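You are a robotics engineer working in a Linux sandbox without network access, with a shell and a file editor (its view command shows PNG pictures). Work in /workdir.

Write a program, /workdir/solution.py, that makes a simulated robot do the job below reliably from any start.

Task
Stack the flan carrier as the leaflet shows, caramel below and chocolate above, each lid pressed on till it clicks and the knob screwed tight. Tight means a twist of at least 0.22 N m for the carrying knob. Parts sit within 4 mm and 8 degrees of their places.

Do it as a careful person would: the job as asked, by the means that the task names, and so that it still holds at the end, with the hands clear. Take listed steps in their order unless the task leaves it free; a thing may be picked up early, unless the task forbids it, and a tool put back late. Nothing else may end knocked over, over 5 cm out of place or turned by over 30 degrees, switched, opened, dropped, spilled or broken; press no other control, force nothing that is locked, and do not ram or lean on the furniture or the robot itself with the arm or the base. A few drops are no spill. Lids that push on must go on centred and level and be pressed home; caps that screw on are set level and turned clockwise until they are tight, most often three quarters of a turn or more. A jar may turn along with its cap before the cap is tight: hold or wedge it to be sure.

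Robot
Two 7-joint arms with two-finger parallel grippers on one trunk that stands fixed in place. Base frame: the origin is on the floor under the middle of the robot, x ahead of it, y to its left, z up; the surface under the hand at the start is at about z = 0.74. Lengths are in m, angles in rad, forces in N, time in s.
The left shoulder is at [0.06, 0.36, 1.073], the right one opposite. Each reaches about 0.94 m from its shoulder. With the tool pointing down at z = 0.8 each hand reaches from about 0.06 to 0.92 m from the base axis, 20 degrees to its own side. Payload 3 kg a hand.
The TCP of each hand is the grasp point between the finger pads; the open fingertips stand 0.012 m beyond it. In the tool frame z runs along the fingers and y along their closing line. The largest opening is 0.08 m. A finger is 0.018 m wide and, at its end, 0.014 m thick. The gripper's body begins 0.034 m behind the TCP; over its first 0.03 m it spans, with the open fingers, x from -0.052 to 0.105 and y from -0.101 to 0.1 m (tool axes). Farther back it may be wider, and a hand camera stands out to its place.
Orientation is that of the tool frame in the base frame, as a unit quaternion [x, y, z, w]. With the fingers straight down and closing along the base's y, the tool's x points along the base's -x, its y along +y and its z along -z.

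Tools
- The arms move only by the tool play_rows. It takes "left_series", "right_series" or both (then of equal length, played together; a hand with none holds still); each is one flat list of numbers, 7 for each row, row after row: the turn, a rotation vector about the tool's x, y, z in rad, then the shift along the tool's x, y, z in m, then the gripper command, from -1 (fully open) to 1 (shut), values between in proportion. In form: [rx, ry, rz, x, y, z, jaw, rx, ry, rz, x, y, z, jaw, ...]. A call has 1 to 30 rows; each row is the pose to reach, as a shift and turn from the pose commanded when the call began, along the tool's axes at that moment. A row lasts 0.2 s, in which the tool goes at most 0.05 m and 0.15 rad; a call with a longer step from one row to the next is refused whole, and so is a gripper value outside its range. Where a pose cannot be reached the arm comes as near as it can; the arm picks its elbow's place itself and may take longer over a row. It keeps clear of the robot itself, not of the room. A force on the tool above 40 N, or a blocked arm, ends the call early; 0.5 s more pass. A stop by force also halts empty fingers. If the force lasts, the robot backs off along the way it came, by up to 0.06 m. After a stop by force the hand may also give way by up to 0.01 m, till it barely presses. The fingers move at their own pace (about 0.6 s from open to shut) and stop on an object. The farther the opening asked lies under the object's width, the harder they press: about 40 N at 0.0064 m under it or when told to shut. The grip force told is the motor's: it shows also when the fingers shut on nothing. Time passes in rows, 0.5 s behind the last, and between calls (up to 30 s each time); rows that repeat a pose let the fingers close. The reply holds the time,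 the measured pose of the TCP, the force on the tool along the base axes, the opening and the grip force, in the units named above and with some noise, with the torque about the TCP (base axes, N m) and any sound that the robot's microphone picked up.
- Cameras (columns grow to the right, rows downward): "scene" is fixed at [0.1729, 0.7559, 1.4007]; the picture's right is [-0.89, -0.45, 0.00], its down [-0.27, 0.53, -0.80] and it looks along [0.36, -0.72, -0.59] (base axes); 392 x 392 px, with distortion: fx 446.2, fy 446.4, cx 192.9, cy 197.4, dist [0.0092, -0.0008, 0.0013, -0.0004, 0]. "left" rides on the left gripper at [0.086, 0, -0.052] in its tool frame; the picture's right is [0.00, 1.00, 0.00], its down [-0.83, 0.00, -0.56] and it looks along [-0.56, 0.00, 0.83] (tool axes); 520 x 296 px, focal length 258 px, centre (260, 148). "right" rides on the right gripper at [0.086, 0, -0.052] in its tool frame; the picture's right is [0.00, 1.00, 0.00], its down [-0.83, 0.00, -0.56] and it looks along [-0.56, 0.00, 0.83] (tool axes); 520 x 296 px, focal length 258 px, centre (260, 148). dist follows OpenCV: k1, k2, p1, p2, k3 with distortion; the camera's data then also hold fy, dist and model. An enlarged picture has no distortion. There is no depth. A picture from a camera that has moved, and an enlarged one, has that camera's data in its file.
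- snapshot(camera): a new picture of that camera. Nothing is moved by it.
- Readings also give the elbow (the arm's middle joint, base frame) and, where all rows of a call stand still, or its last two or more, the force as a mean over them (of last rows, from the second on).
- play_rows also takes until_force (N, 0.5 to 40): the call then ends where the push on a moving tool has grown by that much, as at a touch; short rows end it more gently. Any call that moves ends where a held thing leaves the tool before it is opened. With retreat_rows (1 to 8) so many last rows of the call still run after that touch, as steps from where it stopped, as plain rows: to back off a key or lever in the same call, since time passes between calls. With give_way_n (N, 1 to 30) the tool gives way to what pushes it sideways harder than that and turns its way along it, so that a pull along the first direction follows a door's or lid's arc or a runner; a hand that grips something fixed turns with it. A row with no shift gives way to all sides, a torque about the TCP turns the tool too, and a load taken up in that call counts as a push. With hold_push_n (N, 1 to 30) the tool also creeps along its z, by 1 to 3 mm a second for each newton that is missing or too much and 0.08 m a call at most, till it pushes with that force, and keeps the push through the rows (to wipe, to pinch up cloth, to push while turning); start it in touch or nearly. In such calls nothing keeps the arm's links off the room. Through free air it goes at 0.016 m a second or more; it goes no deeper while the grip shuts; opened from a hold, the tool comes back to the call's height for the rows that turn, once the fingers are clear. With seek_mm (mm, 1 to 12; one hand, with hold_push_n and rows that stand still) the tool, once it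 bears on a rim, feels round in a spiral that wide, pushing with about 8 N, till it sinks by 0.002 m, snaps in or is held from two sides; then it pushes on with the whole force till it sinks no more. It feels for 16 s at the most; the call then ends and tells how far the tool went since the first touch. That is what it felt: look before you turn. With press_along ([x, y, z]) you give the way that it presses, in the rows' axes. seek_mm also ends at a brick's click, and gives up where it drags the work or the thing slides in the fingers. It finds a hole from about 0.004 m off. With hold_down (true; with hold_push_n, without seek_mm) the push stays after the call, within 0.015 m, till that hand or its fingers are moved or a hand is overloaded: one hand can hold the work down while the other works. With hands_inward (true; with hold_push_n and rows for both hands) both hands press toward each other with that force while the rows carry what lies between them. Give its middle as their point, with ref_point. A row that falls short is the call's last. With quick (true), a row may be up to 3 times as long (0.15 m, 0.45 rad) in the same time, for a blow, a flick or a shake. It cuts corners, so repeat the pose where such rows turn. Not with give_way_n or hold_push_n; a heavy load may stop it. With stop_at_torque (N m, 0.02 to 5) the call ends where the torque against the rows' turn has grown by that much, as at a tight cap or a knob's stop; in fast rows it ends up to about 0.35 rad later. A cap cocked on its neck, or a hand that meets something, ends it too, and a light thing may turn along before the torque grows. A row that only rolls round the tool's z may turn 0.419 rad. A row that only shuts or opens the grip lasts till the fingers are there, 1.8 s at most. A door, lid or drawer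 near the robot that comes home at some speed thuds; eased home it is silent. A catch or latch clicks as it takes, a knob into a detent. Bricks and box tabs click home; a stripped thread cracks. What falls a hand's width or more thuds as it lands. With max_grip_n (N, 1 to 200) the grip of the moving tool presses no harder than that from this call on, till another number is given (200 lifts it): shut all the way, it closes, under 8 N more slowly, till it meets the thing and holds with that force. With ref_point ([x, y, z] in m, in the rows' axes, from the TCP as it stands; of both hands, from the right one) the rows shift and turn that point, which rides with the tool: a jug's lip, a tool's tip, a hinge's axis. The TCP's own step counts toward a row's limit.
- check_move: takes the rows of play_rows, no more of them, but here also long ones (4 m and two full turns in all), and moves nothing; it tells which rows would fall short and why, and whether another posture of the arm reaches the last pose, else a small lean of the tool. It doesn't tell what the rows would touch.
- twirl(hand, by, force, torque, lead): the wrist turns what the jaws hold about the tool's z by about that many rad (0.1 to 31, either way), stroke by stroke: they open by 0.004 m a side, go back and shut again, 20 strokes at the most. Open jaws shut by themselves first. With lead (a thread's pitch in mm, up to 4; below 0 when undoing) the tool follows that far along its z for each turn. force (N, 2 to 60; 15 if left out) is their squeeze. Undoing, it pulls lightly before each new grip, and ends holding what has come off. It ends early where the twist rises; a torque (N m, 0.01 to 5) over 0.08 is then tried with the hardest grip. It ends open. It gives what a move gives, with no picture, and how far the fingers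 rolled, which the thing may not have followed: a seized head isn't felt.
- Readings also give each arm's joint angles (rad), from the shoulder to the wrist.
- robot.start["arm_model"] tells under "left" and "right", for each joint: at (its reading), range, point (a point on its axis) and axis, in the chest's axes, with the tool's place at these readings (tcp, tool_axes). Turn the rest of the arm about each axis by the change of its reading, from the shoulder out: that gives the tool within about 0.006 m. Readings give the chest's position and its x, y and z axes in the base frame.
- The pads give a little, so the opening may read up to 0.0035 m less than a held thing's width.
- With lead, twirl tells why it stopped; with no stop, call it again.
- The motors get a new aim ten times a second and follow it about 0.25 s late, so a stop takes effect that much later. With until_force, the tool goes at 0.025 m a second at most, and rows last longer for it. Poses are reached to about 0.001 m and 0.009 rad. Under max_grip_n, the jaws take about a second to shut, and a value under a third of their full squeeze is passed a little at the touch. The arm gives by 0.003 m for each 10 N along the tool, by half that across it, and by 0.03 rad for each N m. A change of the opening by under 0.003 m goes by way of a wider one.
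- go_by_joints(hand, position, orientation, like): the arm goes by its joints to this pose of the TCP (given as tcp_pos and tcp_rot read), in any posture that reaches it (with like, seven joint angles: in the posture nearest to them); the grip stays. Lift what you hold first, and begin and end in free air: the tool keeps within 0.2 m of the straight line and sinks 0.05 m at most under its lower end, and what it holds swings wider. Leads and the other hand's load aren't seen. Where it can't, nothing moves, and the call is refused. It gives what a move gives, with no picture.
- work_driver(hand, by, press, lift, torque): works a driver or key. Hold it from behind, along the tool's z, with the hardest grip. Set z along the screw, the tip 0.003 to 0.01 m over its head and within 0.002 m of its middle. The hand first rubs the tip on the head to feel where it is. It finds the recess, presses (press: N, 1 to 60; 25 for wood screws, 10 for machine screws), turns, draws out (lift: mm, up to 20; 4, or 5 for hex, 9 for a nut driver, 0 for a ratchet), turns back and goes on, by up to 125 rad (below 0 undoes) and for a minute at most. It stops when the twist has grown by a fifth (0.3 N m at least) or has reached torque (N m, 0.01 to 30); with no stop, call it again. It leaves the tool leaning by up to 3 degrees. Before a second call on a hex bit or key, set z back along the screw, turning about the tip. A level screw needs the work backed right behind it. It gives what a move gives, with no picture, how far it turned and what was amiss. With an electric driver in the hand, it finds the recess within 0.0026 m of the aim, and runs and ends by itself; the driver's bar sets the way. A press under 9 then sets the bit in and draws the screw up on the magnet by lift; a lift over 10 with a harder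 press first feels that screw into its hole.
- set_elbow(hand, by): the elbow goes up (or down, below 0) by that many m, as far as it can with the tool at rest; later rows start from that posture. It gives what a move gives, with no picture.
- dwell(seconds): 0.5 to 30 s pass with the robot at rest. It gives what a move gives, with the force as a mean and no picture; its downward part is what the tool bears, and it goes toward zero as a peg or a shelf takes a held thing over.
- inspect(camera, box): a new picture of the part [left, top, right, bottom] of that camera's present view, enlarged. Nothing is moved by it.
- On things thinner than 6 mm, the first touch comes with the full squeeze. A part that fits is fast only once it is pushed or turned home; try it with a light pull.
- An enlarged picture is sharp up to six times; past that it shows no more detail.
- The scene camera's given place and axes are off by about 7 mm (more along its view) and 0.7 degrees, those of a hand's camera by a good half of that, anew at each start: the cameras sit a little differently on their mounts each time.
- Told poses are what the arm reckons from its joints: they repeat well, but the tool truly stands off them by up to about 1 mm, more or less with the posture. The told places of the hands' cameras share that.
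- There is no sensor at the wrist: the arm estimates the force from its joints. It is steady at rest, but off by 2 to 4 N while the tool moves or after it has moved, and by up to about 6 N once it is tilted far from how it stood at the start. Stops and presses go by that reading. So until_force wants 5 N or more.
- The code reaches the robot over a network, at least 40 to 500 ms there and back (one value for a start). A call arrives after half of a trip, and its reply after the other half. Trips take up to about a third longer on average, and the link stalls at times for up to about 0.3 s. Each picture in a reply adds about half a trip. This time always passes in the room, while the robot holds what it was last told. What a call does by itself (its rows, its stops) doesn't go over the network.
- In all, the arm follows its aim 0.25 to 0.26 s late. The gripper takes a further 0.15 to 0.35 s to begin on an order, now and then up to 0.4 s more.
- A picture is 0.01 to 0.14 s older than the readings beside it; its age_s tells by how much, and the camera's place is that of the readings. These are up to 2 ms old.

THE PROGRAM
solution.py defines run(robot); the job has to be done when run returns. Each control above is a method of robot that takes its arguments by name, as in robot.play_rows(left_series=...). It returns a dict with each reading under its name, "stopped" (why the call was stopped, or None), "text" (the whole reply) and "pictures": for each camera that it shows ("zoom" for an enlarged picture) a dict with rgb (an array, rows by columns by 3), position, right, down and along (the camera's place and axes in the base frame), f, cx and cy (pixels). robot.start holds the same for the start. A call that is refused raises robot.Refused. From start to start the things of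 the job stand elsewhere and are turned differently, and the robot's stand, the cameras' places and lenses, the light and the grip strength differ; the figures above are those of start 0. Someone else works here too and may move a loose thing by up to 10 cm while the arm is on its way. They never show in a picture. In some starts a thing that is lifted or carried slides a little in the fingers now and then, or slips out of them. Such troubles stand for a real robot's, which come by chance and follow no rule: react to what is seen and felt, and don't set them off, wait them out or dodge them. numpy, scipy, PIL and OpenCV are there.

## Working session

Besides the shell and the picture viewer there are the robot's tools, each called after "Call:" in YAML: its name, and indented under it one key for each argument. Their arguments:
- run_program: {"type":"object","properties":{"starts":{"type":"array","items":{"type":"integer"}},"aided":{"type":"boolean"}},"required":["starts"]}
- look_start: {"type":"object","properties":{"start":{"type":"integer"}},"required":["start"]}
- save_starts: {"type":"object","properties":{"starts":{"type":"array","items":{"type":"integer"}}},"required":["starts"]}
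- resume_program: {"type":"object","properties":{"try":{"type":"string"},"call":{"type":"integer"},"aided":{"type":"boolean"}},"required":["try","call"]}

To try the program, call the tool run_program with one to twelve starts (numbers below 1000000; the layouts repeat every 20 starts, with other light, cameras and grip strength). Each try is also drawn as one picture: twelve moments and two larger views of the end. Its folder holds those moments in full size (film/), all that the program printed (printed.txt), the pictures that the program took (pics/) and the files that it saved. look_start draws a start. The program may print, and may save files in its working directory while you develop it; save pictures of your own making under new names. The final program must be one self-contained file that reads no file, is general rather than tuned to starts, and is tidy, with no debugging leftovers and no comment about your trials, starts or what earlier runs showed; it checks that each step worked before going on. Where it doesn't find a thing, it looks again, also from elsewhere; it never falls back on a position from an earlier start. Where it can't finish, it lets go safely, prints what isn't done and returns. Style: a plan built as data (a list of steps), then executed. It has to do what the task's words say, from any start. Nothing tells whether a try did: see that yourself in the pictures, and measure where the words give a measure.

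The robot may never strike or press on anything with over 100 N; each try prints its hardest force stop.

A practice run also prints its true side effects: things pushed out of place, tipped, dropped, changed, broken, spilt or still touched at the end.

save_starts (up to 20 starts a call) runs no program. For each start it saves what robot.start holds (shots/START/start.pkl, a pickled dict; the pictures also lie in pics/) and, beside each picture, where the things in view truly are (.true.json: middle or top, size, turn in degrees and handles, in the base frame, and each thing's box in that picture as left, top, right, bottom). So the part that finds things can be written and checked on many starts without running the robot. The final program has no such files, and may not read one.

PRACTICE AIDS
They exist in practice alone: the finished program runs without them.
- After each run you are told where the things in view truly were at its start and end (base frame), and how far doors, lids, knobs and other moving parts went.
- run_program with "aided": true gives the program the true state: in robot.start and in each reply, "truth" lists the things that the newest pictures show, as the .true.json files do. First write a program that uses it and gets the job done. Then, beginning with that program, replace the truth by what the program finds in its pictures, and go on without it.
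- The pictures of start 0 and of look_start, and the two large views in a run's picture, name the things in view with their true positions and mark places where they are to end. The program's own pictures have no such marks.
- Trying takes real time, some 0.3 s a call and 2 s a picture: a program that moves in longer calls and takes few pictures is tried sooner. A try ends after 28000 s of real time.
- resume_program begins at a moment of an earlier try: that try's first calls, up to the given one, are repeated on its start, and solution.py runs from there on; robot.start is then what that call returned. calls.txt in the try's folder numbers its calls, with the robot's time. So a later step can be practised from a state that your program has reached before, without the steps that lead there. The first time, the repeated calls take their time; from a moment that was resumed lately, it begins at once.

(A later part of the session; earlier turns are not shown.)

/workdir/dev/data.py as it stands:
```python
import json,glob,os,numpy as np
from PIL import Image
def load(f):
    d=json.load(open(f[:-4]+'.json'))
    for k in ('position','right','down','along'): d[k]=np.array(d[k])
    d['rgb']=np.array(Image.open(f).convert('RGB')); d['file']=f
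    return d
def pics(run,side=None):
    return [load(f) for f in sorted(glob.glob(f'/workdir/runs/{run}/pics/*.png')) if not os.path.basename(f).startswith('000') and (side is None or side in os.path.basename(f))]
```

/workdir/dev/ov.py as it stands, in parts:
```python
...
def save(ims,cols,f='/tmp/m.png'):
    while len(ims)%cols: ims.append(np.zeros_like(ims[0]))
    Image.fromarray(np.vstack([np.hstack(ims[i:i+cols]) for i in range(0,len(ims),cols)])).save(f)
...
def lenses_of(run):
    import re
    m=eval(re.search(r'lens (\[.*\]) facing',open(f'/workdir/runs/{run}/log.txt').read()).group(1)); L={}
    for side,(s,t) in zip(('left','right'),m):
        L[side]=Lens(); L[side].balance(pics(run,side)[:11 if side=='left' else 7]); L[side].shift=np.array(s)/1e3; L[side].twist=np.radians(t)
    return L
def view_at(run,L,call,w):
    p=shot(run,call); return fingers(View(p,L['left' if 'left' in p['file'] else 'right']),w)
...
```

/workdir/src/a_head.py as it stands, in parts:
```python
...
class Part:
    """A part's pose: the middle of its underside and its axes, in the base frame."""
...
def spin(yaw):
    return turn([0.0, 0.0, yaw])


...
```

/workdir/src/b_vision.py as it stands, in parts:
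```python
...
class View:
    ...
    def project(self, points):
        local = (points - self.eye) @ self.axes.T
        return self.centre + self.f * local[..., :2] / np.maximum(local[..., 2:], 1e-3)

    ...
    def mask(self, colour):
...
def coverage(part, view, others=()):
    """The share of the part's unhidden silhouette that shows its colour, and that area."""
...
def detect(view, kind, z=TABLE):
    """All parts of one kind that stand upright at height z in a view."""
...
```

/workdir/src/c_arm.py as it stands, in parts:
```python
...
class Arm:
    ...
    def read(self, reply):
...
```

```bash
cd /workdir && for s in 35 32 14 38; do echo "--- $s"; awk '/== align rack/{c++} c>=2' runs/026_start$s/log.txt | cut -c1-200 | grep -v "seen\|tier 1\|grip\|hover\|level\|held\|load" ; done; grep -n "force\|!" runs/026_start38/log.txt | cut -c1-260 | head -40
```

```text
--- 35
[445 859 1508] == align rack None
[447 861 1511] lower rack@0.5414,0.1767,0.7680 s0.62 y-9.2 T(-1.1,-1.0,0.0)y141.0 d(0.0,0.0,0.0) dy-9.0
[447 861 1511] off 41.0
[455 877 1550] lower rack@0.5405,0.1770,0.7680 s0.59 y-6.4 T(-1.4,-0.2,0.0)y144.0 d(0.0,0.0,0.0) dy2.8
[455 877 1550] off 4.6
[462 888 1574] lower rack@0.5408,0.1768,0.7680 s0.58 y-6.3 T(-1.2,-0.5,0.0)y144.0 d(0.0,0.0,0.0) dy0.1
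[462 888 1574] off 2.9
[472 906 1606] lower rack@0.5410,0.1762,0.7680 s0.59 y-3.2 T(-1.1,-0.9,0.0)y145.0 d(0.0,0.0,0.0) dy3.1
[472 906 1606] off -0.4
[472 906 1606] == align rack None
[474 908 1611] lower rack@0.5413,0.1760,0.7680 s0.56 y-3.0 T(-0.8,-1.2,0.0)y145.0 d(0.0,0.0,0.0) dy0.3
[474 908 1611] off 2.7
[478 919 1627] pushed [0.5078, 0.2224, 0.7921] [-2.1, 1.5, 0.6]
[482 924 1639] lower rack@0.5431,0.1764,0.7680 s0.52 y2.2 T(1.1,-1.2,0.0)y150.0 d(0.0,0.0,0.0) dy-2.9
[482 924 1639] off -2.4
[487 936 1656] pushed [0.5198, 0.2283, 0.7924] [-3.0, 0.9, 1.6]
[491 942 1667] lower rack@0.5428,0.1765,0.7680 s0.55 y-1.7 T(0.9,-1.2,0.0)y149.0 d(0.0,0.0,0.0) dy5.0
[491 942 1667] off 1.4
[491 942 1667] == align rack None
[493 944 1672] lower rack@0.5408,0.1755,0.7680 s0.67 y0.4 T(-1.0,-2.2,0.0)y149.0 d(0.0,0.0,0.0) dy2.0
[493 944 1672] off -1.2
[493 944 1672] == start knob None
[495 950 1679] elbow right [0.716, -0.358, -1.019, 2.133, -0.319, 1.223, -0.154]
[496 952 1682]    ! right [0.5179, -0.5599, 1.1184] ['right hand out of reach, approached as far as the arm can: row 1']
[498 956 1688]    new knob@0.4152,-0.0358 s0.57
[514 980 1734] insert (0, 0) [0.3, -1.1, 7.2] [0.1, -2.5, -0.7]
[514 980 1734] == screw knob None
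[515 1045 1854]    ! right [0.5432, 0.1774, 0.9137] ['fingers rolled: 17.104', 'strokes: 6']
[515 1045 1854] twirl 17.104 None [0.5432, 0.1774, 0.9137]
[516 1110 1978]    ! right [0.5432, 0.1774, 0.9103] ['fingers rolled: 15.708', 'strokes: 6']
[516 1110 1978] twirl 32.812 None [0.5432, 0.1774, 0.9103]
[517 1148 2059]    ! right [0.5434, 0.1776, 0.9101] ['fingers rolled: 4.992', 'strokes: 4', 'stopped: the twist at the wrist rose to the torque asked for']
[517 1148 2059] twirl 37.803999999999995 the twist at the wrist rose to the torque asked for [0.5434, 0.1776, 0.9101]
[518 1149 2060] == tighten knob None
[534 1173 2113] twists [0.28, 0.35, 0.34, 0.34, 0.24, 0.45, 0.59] -0.06 [0.5441, 0.1778, 0.9089] 0.0363
[535 1174 2115] == inspect knob None
[538 1184 2122] lower rack@0.5400,0.1774,0.7680 s0.60 y0.8 T(-2.9,-0.3,0.0)y149.0 d(0.0,0.0,0.0) dy0.4
[541 1190 2127] end [0.8, 0.9] real 2127s cpu 144s
--- 32
[395 705 1181] == align rack None
[396 706 1182] elbow right [1.253, 0.445, -0.641, 1.689, 0.29, 1.107, 0.183]
[397 707 1183]    ! right [0.5587, 0.0654, 1.0203] ['right hand out of reach, approached as far as the arm can: row 1']
[400 716 1194] lower rack@0.5909,0.0777,0.7680 s0.55 y-10.1 T(1.6,-2.1,0.0)y140.0 d(0.0,0.0,0.0) dy-9.2
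[400 716 1194] off -9.6
[401 718 1197] elbow left [-0.201, 0.166, 0.745, 2.049, -0.136, 0.974, 0.616]
[402 719 1198]    ! left [0.5568, 0.0765, 1.0198] ['left hand out of reach, approached as far as the arm can: row 1']
[411 733 1223] elbow left [-0.295, 0.283, 0.822, 2.18, -0.293, 0.782, -0.112]
[412 734 1224]    ! left [0.5436, 0.0871, 0.9397] ['left hand out of reach, approached as far as the arm can: row 1']
[414 736 1229] lower rack@0.5911,0.0787,0.7680 s0.71 y-9.4 T(2.0,-1.2,0.0)y139.0 d(0.0,0.0,0.0) dy0.7
[414 736 1229] off -1.2
[414 736 1229] == align rack None
[416 738 1232] lower rack@0.5908,0.0789,0.7680 s0.72 y-9.6 T(1.7,-1.1,0.0)y139.0 d(0.0,0.0,0.0) dy-0.2
[416 738 1232] off 10.1
[420 750 1248] pushed [0.5578, 0.1254, 0.792] [-0.5, 0.8, 0.6]
[423 754 1254] elbow left [-0.688, 0.377, 1.204, 2.412, 1.506, -0.017, -2.073]
[424 755 1255]    ! left [0.5428, 0.1453, 0.9101] ['left hand out of reach, approached as far as the arm can: row 1']
[426 758 1260] lower rack@0.5899,0.0776,0.7680 s0.70 y-0.9 T(1.2,-1.2,0.0)y148.0 d(0.0,0.0,0.0) dy-6.6
[426 758 1260] off 1.4
[426 758 1260] == align rack None
[428 760 1264] lower rack@0.5904,0.0784,0.7680 s0.72 y-2.8 T(1.8,-0.5,0.0)y148.0 d(0.0,0.0,0.0) dy-1.8
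[428 760 1264] off -2.8
[438 775 1290] lower rack@0.5895,0.0776,0.7680 s0.51 y-1.4 T(1.0,-1.4,0.0)y147.0 d(0.0,0.0,0.0) dy1.4
[438 775 1290] off -0.2
[438 775 1290] == start knob None
[440 782 1299] elbow right [0.623, -0.304, -0.946, 2.131, -0.264, 1.203, -0.206]
[441 783 1301]    ! right [0.5207, -0.5596, 1.1182] ['right hand out of reach, approached as far as the arm can: row 1']
[443 787 1310]    new short spacer@0.8553,-0.0260 s0.44
[443 787 1310]    new knob@0.7127,-0.0184 s0.47
[458 809 1359] insert (0, 0) [1.3, 0.3, 7.7] [4.6, 1.1, -0.3]
[458 809 1359] == screw knob None
[459 874 1505]    ! right [0.5895, 0.0787, 0.9152] ['fingers rolled: 17.453', 'strokes: 7']
[459 874 1505] twirl 17.453 None [0.5895, 0.0787, 0.9152]
[460 938 1668]    ! right [0.5881, 0.0782, 0.9139] ['fingers rolled: 15.708', 'strokes: 6']
[460 938 1668] twirl 33.161 None [0.5881, 0.0782, 0.9139]
[461 974 1759]    ! right [0.5892, 0.0784, 0.9141] ['fingers rolled: 4.538', 'strokes: 4', 'stopped: the twist at the wrist rose to the torque asked for']
[461 974 1759] twirl 37.699 the twist at the wrist rose to the torque asked for [0.5892, 0.0784, 0.9141]
[462 974 1760] == tighten knob None
[480 1000 1809] twists [0.14, 0.28, 0.3, 0.19, 0.29, 0.36, 0.2, 0.35, 0.23] -0.16 [0.5906, 0.0783, 0.9078] 0.0365
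[481 1001 1811] == inspect knob None
[484 1010 1817] lower rack@0.5911,0.0774,0.7680 s0.54 y-1.2 T(2.6,-1.5,0.0)y147.0 d(0.0,0.0,0.0) dy0.1
[487 1018 1821] end [-1.2, -1.7] real 1821s cpu 42s
--- 14
[542 1342 2609] == align rack None
[544 1345 2612] lower rack@0.6412,0.2281,0.7680 s0.61 y-0.3 T(0.2,-1.5,0.0)y-92.0 d(0.0,0.0,0.0) dy-0.5
[544 1345 2612] off -6.1
[552 1359 2636] lower rack@0.6426,0.2299,0.7680 s0.63 y-0.8 T(1.6,0.3,0.0)y-92.0 d(0.0,0.0,0.0) dy-0.4
[552 1359 2636] off -2.2
[559 1372 2655] lower rack@0.6408,0.2286,0.7680 s0.59 y-1.0 T(-0.2,-0.7,0.0)y-93.0 d(0.0,0.0,0.0) dy-0.3
[559 1372 2655] off 1.5
[559 1372 2655] == align rack None
[561 1375 2659] lower rack@0.6406,0.2278,0.7680 s0.53 y-0.5 T(-0.4,-1.6,0.0)y-93.0 d(0.0,0.0,0.0) dy0.6
[561 1375 2659] off 0.3
[561 1375 2659] == align rack None
[563 1378 2663] lower rack@0.6406,0.2282,0.7680 s0.58 y-0.8 T(-0.4,-1.2,0.0)y-93.0 d(0.0,0.0,0.0) dy-0.3
[563 1378 2663] off 1.8
[563 1378 2663] == start knob None
[565 1382 2669]    new knob@0.5227,0.1120 s0.73
[575 1401 2702] insert (0, 0) [-0.8, 0.9, 7.5] [-0.6, 4.3, 1.1]
[575 1401 2702] == screw knob None
[576 1468 2816]    ! left [0.6403, 0.2305, 0.913] ['fingers rolled: 19.722', 'strokes: 7']
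[576 1468 2816] twirl 19.722 None [0.6403, 0.2305, 0.913]
[577 1533 2958]    ! left [0.6409, 0.2299, 0.9103] ['fingers rolled: 15.708', 'strokes: 6']
[577 1533 2958] twirl 35.43 None [0.6409, 0.2299, 0.9103]
[578 1559 3020]    ! left [0.6401, 0.2298, 0.9097] ['fingers rolled: 2.356', 'strokes: 3', 'stopped: the twist at the wrist rose to the torque asked for']
[578 1559 3020] twirl 37.786 the twist at the wrist rose to the torque asked for [0.6401, 0.2298, 0.9097]
[579 1560 3022] == tighten knob None
[593 1586 3064] twists [0.3, 0.35, 0.47, 0.52] 0.01 [0.6406, 0.2299, 0.9092] 0.0363
[594 1588 3067] == inspect knob None
[596 1590 3069] lower rack@0.6405,0.2280,0.7680 s0.50 y-2.7 T(-0.5,-1.4,0.0)y-93.0 d(0.0,0.0,0.0) dy-1.9
[599 1598 3074] end [-0.8, -2.7] real 3074s cpu 812s
--- 38
[436 820 1258] == align rack None
[439 829 1269] lower rack@0.5103,0.0771,0.7680 s0.70 y11.4 T(-0.7,1.1,0.0)y42.0 d(0.0,0.0,0.0) dy11.4
[439 829 1269] off 2.0
[439 829 1269] == align rack None
[440 831 1272] elbow left [-0.375, -0.117, 0.962, 2.288, 0.117, 0.923, 0.51]
[441 832 1273]    ! left [0.4766, 0.075, 1.0196] ['left hand out of reach, approached as far as the arm can: row 1']
[443 834 1277] lower rack@0.5106,0.0770,0.7680 s0.71 y11.8 T(-0.4,1.1,0.0)y42.0 d(0.0,0.0,0.0) dy0.4
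[443 834 1277] off -11.0
[444 836 1279] elbow left [-0.372, -0.133, 0.955, 2.295, 0.131, 0.925, 0.496]
[445 836 1280]    ! left [0.4753, 0.0776, 1.0206] ['left hand out of reach, approached as far as the arm can: row 1']
[447 842 1288] elbow right [0.391, -0.229, -0.744, 2.129, -0.169, 1.19, -0.278]
[448 843 1290]    ! right [0.5213, -0.559, 1.1186] ['right hand out of reach, approached as far as the arm can: row 1']
[452 855 1313] pushed [0.4774, 0.0309, 0.7919] [-2.4, 0.6, 0.2]
[455 860 1322] elbow right [1.77, 0.349, -0.932, 2.346, 1.92, 0.293, -1.834]
[456 861 1323]    ! right [0.4643, 0.0102, 0.9106] ['right hand out of reach, approached as far as the arm can: row 1']
[459 870 1337] lower rack@0.5106,0.0764,0.7680 s0.70 y-0.7 T(0.6,0.0,0.0)y30.0 d(0.0,0.0,0.0) dy4.0
[459 870 1337] off 1.5
[459 870 1337] == align rack None
[460 872 1340] elbow left [-0.37, -0.117, 0.953, 2.286, 0.117, 0.923, 0.506]
[461 873 1341]    ! left [0.4784, 0.0767, 1.0203] ['left hand out of reach, approached as far as the arm can: row 1']
[463 875 1345] lower rack@0.5106,0.0767,0.7680 s0.71 y-0.6 T(0.6,0.3,0.0)y30.0 d(0.0,0.0,0.0) dy0.1
[463 875 1345] off 2.0
[464 877 1348] elbow left [-0.367, -0.129, 0.951, 2.295, 0.129, 0.923, 0.501]
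[465 878 1349]    ! left [0.4752, 0.0768, 1.0204] ['left hand out of reach, approached as far as the arm can: row 1']
[474 892 1372] elbow left [-0.353, 0.065, 0.963, 2.396, -0.08, 0.714, 0.058]
[475 893 1374]    ! left [0.4626, 0.0761, 0.9402] ['left hand out of reach, approached as far as the arm can: row 1']
[477 895 1378] lower rack@0.5110,0.0752,0.7680 s0.59 y1.4 T(1.0,-1.2,0.0)y30.0 d(0.0,0.0,0.0) dy2.0
[477 895 1378] off 4.4
[478 897 1380] elbow left [-0.361, -0.143, 0.904, 2.309, 0.141, 0.929, -0.161]
[479 898 1382]    ! left [0.4818, 0.0966, 1.0205] ['left hand out of reach, approached as far as the arm can: row 1']
[488 911 1403] elbow left [-0.351, 0.07, 0.97, 2.396, -0.091, 0.705, 0.12]
[489 912 1405]    ! left [0.4628, 0.072, 0.9397] ['left hand out of reach, approached as far as the arm can: row 1']
[491 914 1409] lower rack@0.5114,0.0752,0.7680 s0.58 y1.6 T(1.4,-1.2,0.0)y30.0 d(0.0,0.0,0.0) dy0.2
[491 914 1409] off 0.8
[491 914 1409] == start knob None
[492 916 1411] elbow left [-0.365, -0.138, 0.913, 2.306, 0.136, 0.925, -0.105]
[493 917 1412]    ! left [0.4824, 0.0939, 1.0205] ['left hand out of reach, approached as far as the arm can: row 1']
[496 925 1423]    new knob@0.3444,-0.1108 s0.55
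[510 948 1469] insert (0, 0) [1.2, -0.0, 7.5] [1.9, -3.7, -1.9]
[510 948 1469] == screw knob None
[511 1016 1617]    ! right [0.5109, 0.0766, 0.9158] ['fingers rolled: 17.628', 'strokes: 7']
[511 1016 1617] twirl 17.628 None [0.5109, 0.0766, 0.9158]
[512 1082 1774]    ! right [0.5109, 0.0765, 0.915] ['fingers rolled: 15.708', 'strokes: 6']
[512 1082 1774] twirl 33.336 None [0.5109, 0.0765, 0.915]
[513 1120 1837]    ! right [0.5105, 0.0761, 0.9159] ['fingers rolled: 4.538', 'strokes: 4', 'stopped: the twist at the wrist rose to the torque asked for']
[513 1120 1837] twirl 37.873999999999995 the twist at the wrist rose to the torque asked for [0.5105, 0.0761, 0.9159]
[514 1121 1838] == tighten knob None
[526 1139 1861] twists [0.66, 0.56, 0.53] -0.27 [0.5116, 0.0764, 0.9089] 0.0363
[527 1141 1863] == inspect knob None
[530 1150 1870] lower rack@0.5125,0.0756,0.7680 s0.54 y1.5 T(2.5,-0.8,0.0)y30.0 d(0.0,0.0,0.0) dy-0.1
[531 1152 1871] elbow left [-0.426, -0.131, 1.011, 2.285, 0.138, 0.932, 0.499]
[532 1153 1872]    ! left [0.4764, 0.0755, 1.0211] ['left hand out of reach, approached as far as the arm can: row 1']
[535 1160 1876] end [1.5, 0.7] real 1876s cpu 78s
16:[61 116 143]    ! right [0.5108, 0.0756, 0.8479] ['heard: thud']
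36:[86 159 198]    ! left [0.4776, 0.0623, 0.9581] ['left hand out of reach, approached as far as the arm can: row 1']
50:[106 193 241]    ! left [0.4783, 0.0611, 0.9581] ['left hand out of reach, approached as far as the arm can: row 1']
65:[126 227 296]    ! left [0.481, 0.0957, 0.9585] ['left hand out of reach, approached as far as the arm can: row 1']
86:[155 287 383]    ! left [0.4763, 0.075, 0.9575] ['left hand out of reach, approached as far as the arm can: row 1']
107:[182 374 524]    ! left [0.5328, 0.1165, 0.8092] ['heard: snap', 'stopped in row 9 (left hand): the force on the tool passed its limit at 40 N (the readings are from after the stop); the commanded pose is now the measured one']
116:[187 381 534]    ! left [0.4792, 0.0587, 0.958] ['left hand out of reach, approached as far as the arm can: row 1']
125:[203 411 581]    ! right [0.4643, 0.0753, 0.8079] ['heard: snap', 'stopped in row 10 (right hand): the force on the tool passed its limit at 40 N (the readings are from after the stop); the commanded pose is now the measured on']
141:[218 439 630]    ! right [0.5376, 0.0346, 0.8083] ['heard: snap']
151:[226 454 650]    ! left [0.4774, 0.0752, 0.9582] ['left hand out of reach, approached as far as the arm can: row 1']
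155:[238 473 668]    ! left [0.4819, 0.0952, 0.9583] ['left hand out of reach, approached as far as the arm can: row 1']
161:[247 486 682]    ! left [0.4823, 0.0949, 0.9583] ['left hand out of reach, approached as far as the arm can: row 1']
189:[303 582 850]    ! left [0.4977, 0.1096, 0.9567] ['left hand out of reach, approached as far as the arm can: row 1']
211:[341 657 956]    ! left [0.5348, 0.1144, 0.9096] ['left hand out of reach, approached as far as the arm can: row 1']
218:[345 662 962]    ! left [0.4798, 0.0591, 1.0196] ['left hand out of reach, approached as far as the arm can: row 1']
228:[362 692 1012]    ! left [0.4619, 0.0783, 0.9092] ['left hand out of reach, approached as far as the arm can: row 1']
236:[366 698 1021]    ! left [0.4842, 0.0989, 1.0206] ['left hand out of reach, approached as far as the arm can: row 1']
238:[369 704 1028]    ! right [0.5196, -0.5602, 1.1198] ['right hand out of reach, approached as far as the arm can: row 1']
247:[381 728 1073]    ! right [0.5329, 0.0335, 0.8701] ['heard: snap']
263:[397 758 1144]    ! right [0.5326, 0.1209, 0.8692] ['heard: snap']
279:[415 788 1204]    ! right [0.462, 0.0664, 0.8698] ['heard: snap']
304:[441 832 1273]    ! left [0.4766, 0.075, 1.0196] ['left hand out of reach, approached as far as the arm can: row 1']
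309:[445 836 1280]    ! left [0.4753, 0.0776, 1.0206] ['left hand out of reach, approached as far as the arm can: row 1']
311:[448 843 1290]    ! right [0.5213, -0.559, 1.1186] ['right hand out of reach, approached as far as the arm can: row 1']
314:[456 861 1323]    ! right [0.4643, 0.0102, 0.9106] ['right hand out of reach, approached as far as the arm can: row 1']
320:[461 873 1341]    ! left [0.4784, 0.0767, 1.0203] ['left hand out of reach, approached as far as the arm can: row 1']
325:[465 878 1349]    ! left [0.4752, 0.0768, 1.0204] ['left hand out of reach, approached as far as the arm can: row 1']
327:[475 893 1374]    ! left [0.4626, 0.0761, 0.9402] ['left hand out of reach, approached as far as the arm can: row 1']
332:[479 898 1382]    ! left [0.4818, 0.0966, 1.0205] ['left hand out of reach, approached as far as the arm can: row 1']
334:[489 912 1405]    ! left [0.4628, 0.072, 0.9397] ['left hand out of reach, approached as far as the arm can: row 1']
341:[493 917 1412]    ! left [0.4824, 0.0939, 1.0205] ['left hand out of reach, approached as far as the arm can: row 1']
351:[511 1016 1617]    ! right [0.5109, 0.0766, 0.9158] ['fingers rolled: 17.628', 'strokes: 7']
353:[512 1082 1774]    ! right [0.5109, 0.0765, 0.915] ['fingers rolled: 15.708', 'strokes: 6']
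355:[513 1120 1837]    ! right [0.5105, 0.0761, 0.9159] ['fingers rolled: 4.538', 'strokes: 4', 'stopped: the twist at the wrist rose to the torque asked for']
364:[532 1153 1872]    ! left [0.4764, 0.0755, 1.0211] ['left hand out of reach, approached as far as the arm can: row 1']
```

View /workdir/runs/026_start14/film.png

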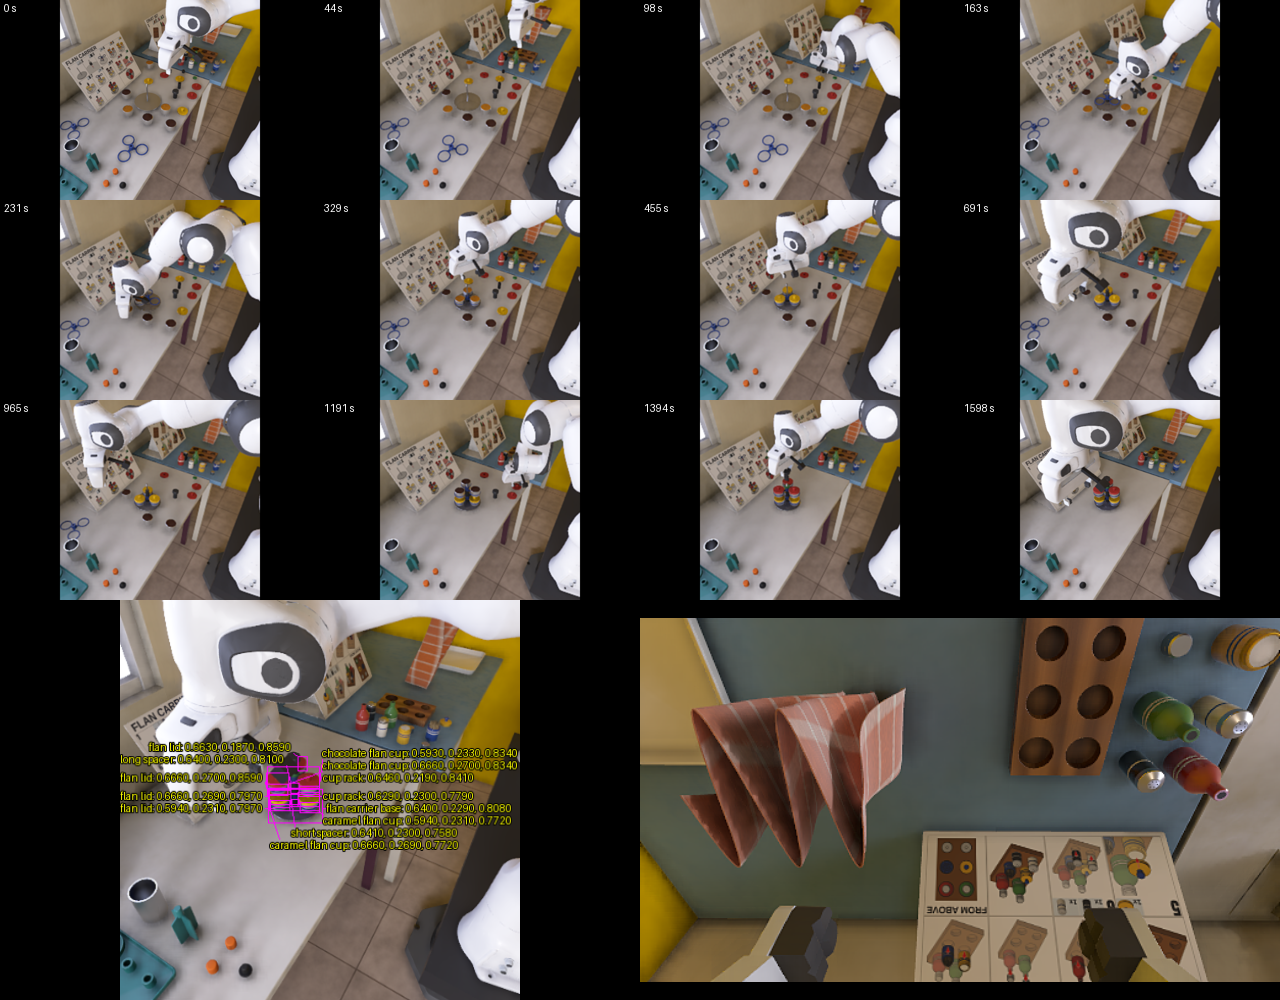

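```bash
cd /workdir && sed -n 96,127p runs/026_start38/log.txt | cut -c1-220; echo; grep -n "==\|search\|TROUBLE\|rescue\|down \|grip " runs/026_start14/log.txt | cut -c1-220 | sed -n 14,75p
```

```text
[165 311 446]    new washer@0.9269,-0.0524 s0.47
[165 311 446]    new washer@1.0065,-0.1119 s0.91
[165 311 447] grip left yellow lid@0.3794,-0.0124 s10.21 T(1.4,-2.4,0.0) yaw -79 tilt 0 room 0.019
[168 349 483] hover yellow lid@0.3779,-0.0104 s1.00 T(-0.1,-0.4,0.0) d(-1.5,2.0,0.0)
[168 349 483]    new yellow lid@0.3779,-0.0104 s1.00 T(-0.1,-0.4,0.0)
[168 349 483]    seen yellow lid@0.3779,-0.0104 s1.00 T(-0.1,-0.4,0.0) cover 1.00
[170 355 489] level yellow lid@0.3783,-0.0100 s0.96 T(0.3,0.0,0.0) d(0.4,0.4,0.0)
[174 359 495] held yellow lid@0.3794,-0.0097 s0.98 T(0.4,0.3,0.0) d(1.1,0.2,0.0) [-1.0, 0.7, 23.2] 0.0147
[177 366 510] load yellow lid@0.5328,0.1185,0.8401 s0.74 T(0.8,0.5,0.1) d(0.0,0.0,0.2) was 0.98 0.0147
[177 366 511] tier 0 rack@0.5108,0.0762,0.7680 s0.87 y2.3 T(1.2,-0.0,0.0)y32.0 d(0.3,0.0,0.0) dy-0.3 base@0.5101,0.0761 s0.70 T(0.1,0.1,0.0) d(-0.4,0.0,0.0)
[177 366 511] cup caramel cup@0.5329,0.1176,0.7520 s0.91 T(-0.1,-0.4,0.0) d(0.5,-1.1,0.0)
[182 374 524]    ! left [0.5328, 0.1165, 0.8092] ['heard: snap', 'stopped in row 9 (left hand): the force on the tool passed its limit at 40 N (the readings are from after the stop); the commanded pose is now the measure
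[182 374 524] insert (0, 0) [0.3, -0.1, 5.8] [-0.1, -0.6, 2.6]
[185 378 530] tier 0 rack@0.5110,0.0769,0.7680 s0.88 y0.3 T(1.2,1.6,0.0)y31.0 d(0.9,0.7,0.0) dy-2.0 base@0.5107,0.0762 s0.77 T(0.7,0.2,0.0) d(0.6,0.0,0.0)
[185 378 530]    seen yellow lid@0.5356,0.1186,0.7855 s0.98 T(1.6,1.6,-0.5) cover 0.73
[185 378 530]    seen caramel cup@0.4638,0.0762,0.7520 s1.00 T(0.8,0.2,0.0) cover 0.95
[185 378 530]    seen caramel cup@0.5350,0.0359,0.7520 s1.00 T(1.0,0.9,0.0) cover 0.90
[185 378 530] == press yellow lid 1
[185 378 531] grip right yellow lid@0.5491,-0.2482 s8.56 T(2.1,-0.2,0.0) yaw -32 tilt 0 room 0.022
[186 380 533] elbow left [-0.154, 0.087, 0.778, 2.309, -0.089, 0.773, 1.218]
[187 381 534]    ! left [0.4792, 0.0587, 0.958] ['left hand out of reach, approached as far as the arm can: row 1']
[190 389 544] hover yellow lid@0.5488,-0.2493 s0.90 T(1.8,-1.3,0.0) d(-0.3,-1.2,0.0)
[190 389 545]    new yellow lid@0.5488,-0.2493 s0.90 T(1.8,-1.3,0.0)
[190 389 545]    seen yellow lid@0.5488,-0.2493 s0.90 T(1.8,-1.3,0.0) cover 1.00
[193 395 553] level yellow lid@0.5485,-0.2489 s0.92 T(1.5,-0.9,0.0) d(-0.4,0.4,0.0)
[196 398 557] held yellow lid@0.5485,-0.2491 s1.00 T(1.5,-1.1,0.0) d(0.1,-0.1,0.0) [-0.1, -0.5, 22.7] 0.0147
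[198 403 564] load yellow lid@0.4615,0.0744,0.8410 s0.76 T(1.5,-0.6,-0.0)tilt1 d(0.0,0.0,0.3) was 1.00 0.0147
[198 403 564] tier 0 rack@0.5117,0.0755,0.7680 s0.84 y0.9 T(1.9,0.2,0.0)y31.0 d(1.0,-0.7,0.0) dy0.6 base@0.5107,0.0747 s0.85 T(0.7,-1.3,0.0) d(-0.1,-1.5,0.0)
[198 403 564] cup caramel cup@0.4646,0.0747,0.7520 s0.97 T(1.6,-1.3,0.0) d(1.9,0.8,0.0)
[203 411 581]    ! right [0.4643, 0.0753, 0.8079] ['heard: snap', 'stopped in row 10 (right hand): the force on the tool passed its limit at 40 N (the readings are from after the stop); the commanded pose is now the meas
[203 411 581] insert (0, 0) [0.1, 0.1, 5.0] [1.3, -0.4, -0.3]
[206 415 590] tier 0 rack@0.5128,0.0752,0.7680 s0.76 y0.7 T(2.2,-0.9,0.0)y32.0 d(2.1,0.5,0.0) dy-0.2 base@0.5121,0.0744 s0.75 T(2.1,-1.6,0.0) d(1.4,-0.3,0.0)

65:[125 251 339] grip right caramel cup@0.8208,-0.0769 s7.36 T(-0.2,-0.9,0.0) yaw 50 tilt -10 room 0.025
71:[141 288 394] down caramel cup@0.6395,0.0448 s100.00
72:[141 288 394] grip left caramel cup@0.6395,0.0448 s100.00 yaw -29 tilt 0 room 0.025
86:[160 329 457] == press yellow lid 0
87:[160 329 457] grip left yellow lid@0.4360,0.1925 s9.80 T(0.0,-0.5,0.0) yaw -24 tilt 0 room 0.020
102:[177 361 511] == press yellow lid 1
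103:[177 361 511] grip left yellow lid@0.5750,-0.0604 s11.09 T(0.0,0.6,0.0) yaw -39 tilt 0 room 0.024
118:[192 391 564] == press yellow lid 2
119:[192 391 564] grip left yellow lid@0.7383,0.0680 s14.54 T(0.3,0.0,0.0) yaw -23 tilt 0 room 0.038
134:[211 424 620] == align rack None
143:[239 471 676] == thread long spacer None
144:[239 471 676] grip left long spacer@0.5406,0.0219 s7.91 T(0.6,-0.1,0.0) yaw -35 tilt 0 room 0.030
157:[255 504 723] == thread rack None
159:[266 527 843] search 4 [0.5406, 0.0219, 0.74] [[0.5966, -0.1661, 0.766], [0.5446, -0.1661, 0.766], [0.6566, -0.1661, 0.762]] None None
165:[278 586 996] search 4 [0.42, 0.0, 0.74] [[0.516, -0.18, 0.762], [0.448, -0.176, 0.762], [0.44, -0.168, 0.882]] None None
172:[295 656 1163] search 4 [0.68, 0.0, 0.74] [[0.692, -0.18, 0.766], [0.748, -0.176, 0.766], [0.54, -0.172, 0.766]] None None
182:[309 718 1323] search 4 [0.42, 0.25, 0.74] [[0.44, 0.058, 0.894], [0.396, 0.066, 0.89], [0.58, 0.062, 0.886]] None None
185:[320 773 1482] search 4 [0.68, 0.25, 0.74] [[0.536, 0.066, 0.894], [0.78, 0.438, 0.854], [0.756, 0.062, 0.89]] None None
190:[332 830 1634] search 4 [0.42, -0.25, 0.74] [[0.372, -0.258, 0.766], [0.368, -0.218, 0.766], [0.436, -0.206, 0.766]] None None
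191:[341 881 1792] search 4 [0.68, -0.25, 0.74] [[0.724, -0.214, 0.766], [0.612, -0.258, 0.758], [0.588, -0.194, 0.77]] None None
197:[353 938 1838] search 4 [0.42, 0.5, 0.74] [] None None
202:[366 968 1960] search 4 [0.68, 0.5, 0.74] [[0.852, 0.576, 0.754], [0.852, 0.508, 0.746], [0.816, 0.528, 0.798]] None None
205:[366 968 1961] grip left rack@0.8526,0.5749 s0.81 y-45.5 T(-0.5,0.3,0.0)y-15.0 yaw 15 tilt -20 room 0.019
211:[379 1028 2029] down rack@0.5370,0.5235 s100.00 y-45.4
212:[379 1028 2029] grip left rack@0.5370,0.5235 s100.00 y-45.4 yaw 19 tilt 0 room 0.042
223:[399 1067 2087] == seat chocolate cup 0
224:[399 1067 2088] grip left chocolate cup@0.4386,0.3279 s15.95 T(0.6,-0.1,0.0) yaw -5 tilt 0 room 0.050
235:[415 1100 2132] == seat chocolate cup 1
236:[415 1100 2133] grip left chocolate cup@0.5589,0.3537 s15.75 T(0.9,-0.3,0.0) yaw -31 tilt 0 room 0.041
248:[434 1136 2183] == seat chocolate cup 2
249:[434 1136 2184] grip left chocolate cup@0.7679,0.2584 s15.54 T(-0.1,0.4,0.0) yaw -143 tilt 0 room 0.008
262:[453 1176 2243] == press red lid 0
263:[453 1176 2247] grip left red lid@0.4497,-0.0424 s31.48 T(-0.3,0.6,0.0) yaw -46 tilt 0 room 0.039
279:[473 1218 2323] == press red lid 1
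280:[473 1218 2327] grip left red lid@0.4418,0.0500 s32.76 yaw -9 tilt 0 room 0.029
295:[487 1249 2397] == press red lid 2
296:[487 1249 2400] grip left red lid@0.6831,-0.0442 s42.25 yaw -33 tilt 0 room 0.050
311:[504 1284 2474] == thread washer None
312:[504 1284 2475] grip left washer@0.4949,-0.1241 s33.95 T(0.9,-1.1,0.0) yaw -48 tilt 0 room 0.027
328:[542 1342 2609] == align rack None
338:[559 1372 2655] == align rack None
342:[561 1375 2659] == align rack None
346:[563 1378 2663] == start knob None
347:[563 1378 2663] grip left knob@0.5229,0.1121 s24.18 yaw 2 tilt 0 room 0.023
356:[575 1401 2702] == screw knob None
363:[579 1560 3022] == tighten knob None
365:[594 1588 3067] == inspect knob None
```

```bash
cd /workdir && head -3 runs/026_start14/log.txt | cut -c1-900; sed -n 196,206p runs/026_start14/log.txt | cut -c1-200; sed -n 84,98p runs/026_start38/log.txt | cut -c1-200; sed -n 160,170p runs/026_start38/calls.txt | cut -c1-200; uptime
```

```text
[42 73 100] lens [([-0.7, -1.0, -1.7], [0.1, -0.07, -0.58]), ([1.2, -2.2, -2.2], [0.02, 0.15, 0.26])] facing 179.8 cloud 6318
[42 73 100] base base@0.6401,0.2295 s0.78 T(0.1,-0.5,0.0)
[42 73 100] loose short spacer@0.588,-0.142:1.6 long spacer@0.540,0.022:6.1 rack@0.537,0.523:0.8 caramel cup@0.821,-0.077:7.4 caramel cup@0.514,0.245:5.1 caramel cup@0.679,0.359:3.3 chocolate cup@0.439,0.327:3.6 chocolate cup@0.768,0.257:3.5 chocolate cup@0.558,0.354:2.4 yellow lid@0.737,0.068:10.4 yellow lid@0.575,-0.062:9.2 yellow lid@0.436,0.192:8.8 red lid@0.683,-0.045:13.6 red lid@0.441,0.049:9.3 red lid@0.450,-0.044:8.6 washer@0.494,-0.125:7.0 knob@0.522,0.112:4.6
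[350 929 1830]    ! left [0.4489, 0.5524, 1.0399] ['left hand out of reach, approached as far as the arm can: row 1']
[353 938 1838] search 4 [0.42, 0.5, 0.74] [] None None
[353 938 1839]    new short spacer@0.4657,0.6760 s0.43
[355 944 1845] tier 0 rack@0.6412,0.2299,0.7680 s0.66 y0.2 T(1.2,-0.3,0.0)y-89.0 d(0.7,1.5,0.0) dy-0.4 base@0.6403,0.2285 s0.64 T(0.3,-1.5,0.0) d(-0.2,0.1,0.0)
[362 958 1858] elbow left [-0.827, 0.531, 0.689, 1.539, -0.351, 1.192, -2.299]
[363 960 1859]    ! left [0.7159, 0.5471, 1.0403] ['left hand out of reach, approached as far as the arm can: row 1']
[366 968 1960] search 4 [0.68, 0.5, 0.74] [[0.852, 0.576, 0.754], [0.852, 0.508, 0.746], [0.816, 0.528, 0.798]] None None
[366 968 1961]    new rack@0.8526,0.5749 s0.81 y-45.5 T(-0.5,0.3,0.0)y-15.0
[366 968 1961]    new short spacer@0.2157,0.5884 s0.46
[366 968 1961] grip left rack@0.8526,0.5749 s0.81 y-45.5 T(-0.5,0.3,0.0)y-15.0 yaw 15 tilt -20 room 0.019
[368 1002 1987] hover rack@0.8525,0.5748 s0.93 y-45.5 T(-0.6,0.2,0.0)y-15.0 d(-0.1,-0.1,0.0) dy-0.0
[153 284 380] tier 0 rack@0.5109,0.0759,0.7680 s0.82 y2.6 T(1.2,-0.3,0.0)y32.0 d(-0.6,0.5,0.0) dy0.2 base@0.5105,0.0761 s0.78 T(0.5,0.1,0.0) d(-1.0,0.7,0.0)
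[154 286 382] elbow left [-0.393, 0.056, 0.993, 2.353, -0.066, 0.759, 0.656]
[155 287 383]    ! left [0.4763, 0.075, 0.9575] ['left hand out of reach, approached as far as the arm can: row 1']
[165 311 444] search 4 [0.6278, -0.1422, 0.74] [[0.6998, -0.1782, 0.762], [0.7678, -0.1302, 0.882], [0.7318, -0.1742, 0.894]] None None
[165 311 444]    new short spacer@1.0291,0.1144 s0.55
[165 311 444]    new yellow lid@0.7032,-0.1773 s0.93 T(1.2,-1.3,0.0)
[165 311 444]    new washer@0.9496,0.0354 s0.56
[165 311 444]    new washer@1.0370,0.0116 s0.89
[165 311 445]    new washer@0.8717,0.0841 s0.50
[165 311 446]    new short spacer@1.0004,-0.0048 s0.55
[165 311 446]    new red lid@0.8975,-0.0209 s0.40
[165 311 446]    new red lid@0.5550,-0.4288 s0.44
[165 311 446]    new washer@0.9269,-0.0524 s0.47
[165 311 446]    new washer@1.0065,-0.1119 s0.91
[165 311 447] grip left yellow lid@0.3794,-0.0124 s10.21 T(1.4,-2.4,0.0) yaw -79 tilt 0 room 0.019
160 298.3 s snapshot
161 302.0 s play_rows
162 302.1 s snapshot
163 307.9 s play_rows
164 310.6 s play_rows
165 310.7 s snapshot
166 344.6 s play_rows
167 349.2 s play_rows
168 349.3 s snapshot
169 355.2 s play_rows
170 355.4 s snapshot
 04:17:14 up  9:29,  0 users,  load average: 0.00, 0.01, 0.18
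```

```bash
cd /workdir && cat dev/ov.py | head -60; grep -n snapshot runs/026_start14/calls.txt | head -20 | tr '\n' ';'
```

```text
import sys; sys.path.insert(0,'/workdir/dev')
from data import *
import glob as _g
for f in sorted(_g.glob('/workdir/src/[a-d]*.py')): exec(open(f).read())
def log(*a): pass
def pic(run,n):
    return load(_g.glob(f'/workdir/runs/{run}/pics/{n:03d}_*.png')[0])
def draw(view,parts,others=(),k=2):
    im=cv2.resize((view.rgb*170).clip(0,255).astype(np.uint8),None,fx=k,fy=k,interpolation=cv2.INTER_CUBIC)
    for p in parts:
        _,px,n=outline(p,view,[*parts,*others])
        if not len(px): continue
        off,good=find_edges(view,p.kind.colour,px,n,max(0.0012*view.scale(p.middle),2))
        for q,o,g in zip(px,off,good):
            ok=g and abs(o)<2*max(0.0003*view.scale(p.middle),0.5)
            cv2.circle(im,tuple(np.int32((q+0.5)*k*16-8)),12,(0,255,0) if ok else (255,0,255),-1,cv2.LINE_AA,4)
    return im[::-1,::-1]
def save(ims,cols,f='/tmp/m.png'):
    while len(ims)%cols: ims.append(np.zeros_like(ims[0]))
    Image.fromarray(np.vstack([np.hstack(ims[i:i+cols]) for i in range(0,len(ims),cols)])).save(f)
def tool(view):
    "TCP pose from the camera's told place"
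    C=np.array([[0,1,0],[-0.8278,0,-0.561],[-0.561,0,0.8278]])
    R=view.told_axes.T@C
    return view.told_eye-R@[0.086,0,-0.052],R
def fingers(view,w):
    p,R=tool(view); view.fingers=[Part(FINGER,p+R@[0,y*(w/2+0.007),0.013],R@DOWN) for y in (-1,1)]
    return view
def shot(run,call):
    calls=[int(l.split()[0]) for l in open(f'/workdir/runs/{run}/calls.txt') if 'snapshot' in l]
    files=sorted(f for f in _g.glob(f'/workdir/runs/{run}/pics/*.png') if not f.split('/')[-1].startswith('000'))
    files.sort(key=lambda f:int(f.split('/')[-1].split('_')[0]))
    return load(files[max(i for i,c in enumerate(calls) if c<=call)])
def lenses_of(run):
    import re
    m=eval(re.search(r'lens (\[.*\]) facing',open(f'/workdir/runs/{run}/log.txt').read()).group(1)); L={}
    for side,(s,t) in zip(('left','right'),m):
        L[side]=Lens(); L[side].balance(pics(run,side)[:11 if side=='left' else 7]); L[side].shift=np.array(s)/1e3; L[side].twist=np.radians(t)
    return L
def view_at(run,L,call,w):
    p=shot(run,call); return fingers(View(p,L['left' if 'left' in p['file'] else 'right']),w)
exec(open('/workdir/src/e_job.py').read().split('class Job')[0])
def stack_with(n,pos,yaws):
    return Stack(Part(BASE,np.array([*pos,0.74])),tuple(math.pi+rad(y) for y in yaws),tuple([s for s in PLAN if s.action not in('align','tighten')][:n]))
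5:5 9.1 s snapshot;7:7 11.4 s snapshot;9:9 14.6 s snapshot;11:11 17.0 s snapshot;13:13 20.1 s snapshot;15:15 24.3 s snapshot;18:18 31.4 s snapshot;21:21 38.1 s snapshot;23:23 40.4 s snapshot;25:25 44.0 s snapshot;27:27 46.3 s snapshot;29:29 49.5 s snapshot;31:31 51.8 s snapshot;33:33 56.0 s snapshot;35:35 58.4 s snapshot;37:37 61.7 s snapshot;39:39 65.9 s snapshot;42:42 73.0 s snapshot;44:44 92.0 s snapshot;47:47 99.4 s snapshot;
```

```bash
cd /workdir && cat > /tmp/t.py <<'E'
exec(open('/workdir/dev/ov.py').read())
run='026_start14'; L=lenses_of(run); ims=[]
for c in (25,27,33,35):
    v=view_at(run,L,c,0.08)
    r=Part(RACK,np.array([0.853,0.5746,TABLE]),spin(rad(75)))
    print(c,v.eye.round(3),v.project(r.pos).round(),[(p.pos.round(3),round(p.score,2)) for p in detect(v,RACK)], fit(r,[v],'xyc').score, coverage(r,v))
    im=(v.rgb*170).clip(0,255).astype(np.uint8); m=im.copy(); m[v.mask('blue')>0]=(0,255,0)
    ims+= [im[::-1,::-1],m[::-1,::-1]]
save(ims,2)
E
python /tmp/t.py
```

```text
25 [0.345 0.093 1.191] [463. 273.] [(array([0.537, 0.523, 0.74 ]), np.float64(0.58))] 0.2647058823529412 (np.float32(0.2564782), np.float64(489.9668370694134))
27 [0.346 0.024 1.191] [495. 272.] [] 0.2716417910447761 (np.float32(0.27353248), np.float64(491.2066005292513))
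33 [0.525 0.453 1.161] [318. 127.] [] 0.23690773067331672 (np.float32(0.21468277), np.float64(628.993895724619))
35 [0.526 0.383 1.16 ] [352. 126.] [] 0.22506393861892582 (np.float32(0.21299115), np.float64(644.4591302285838))
```

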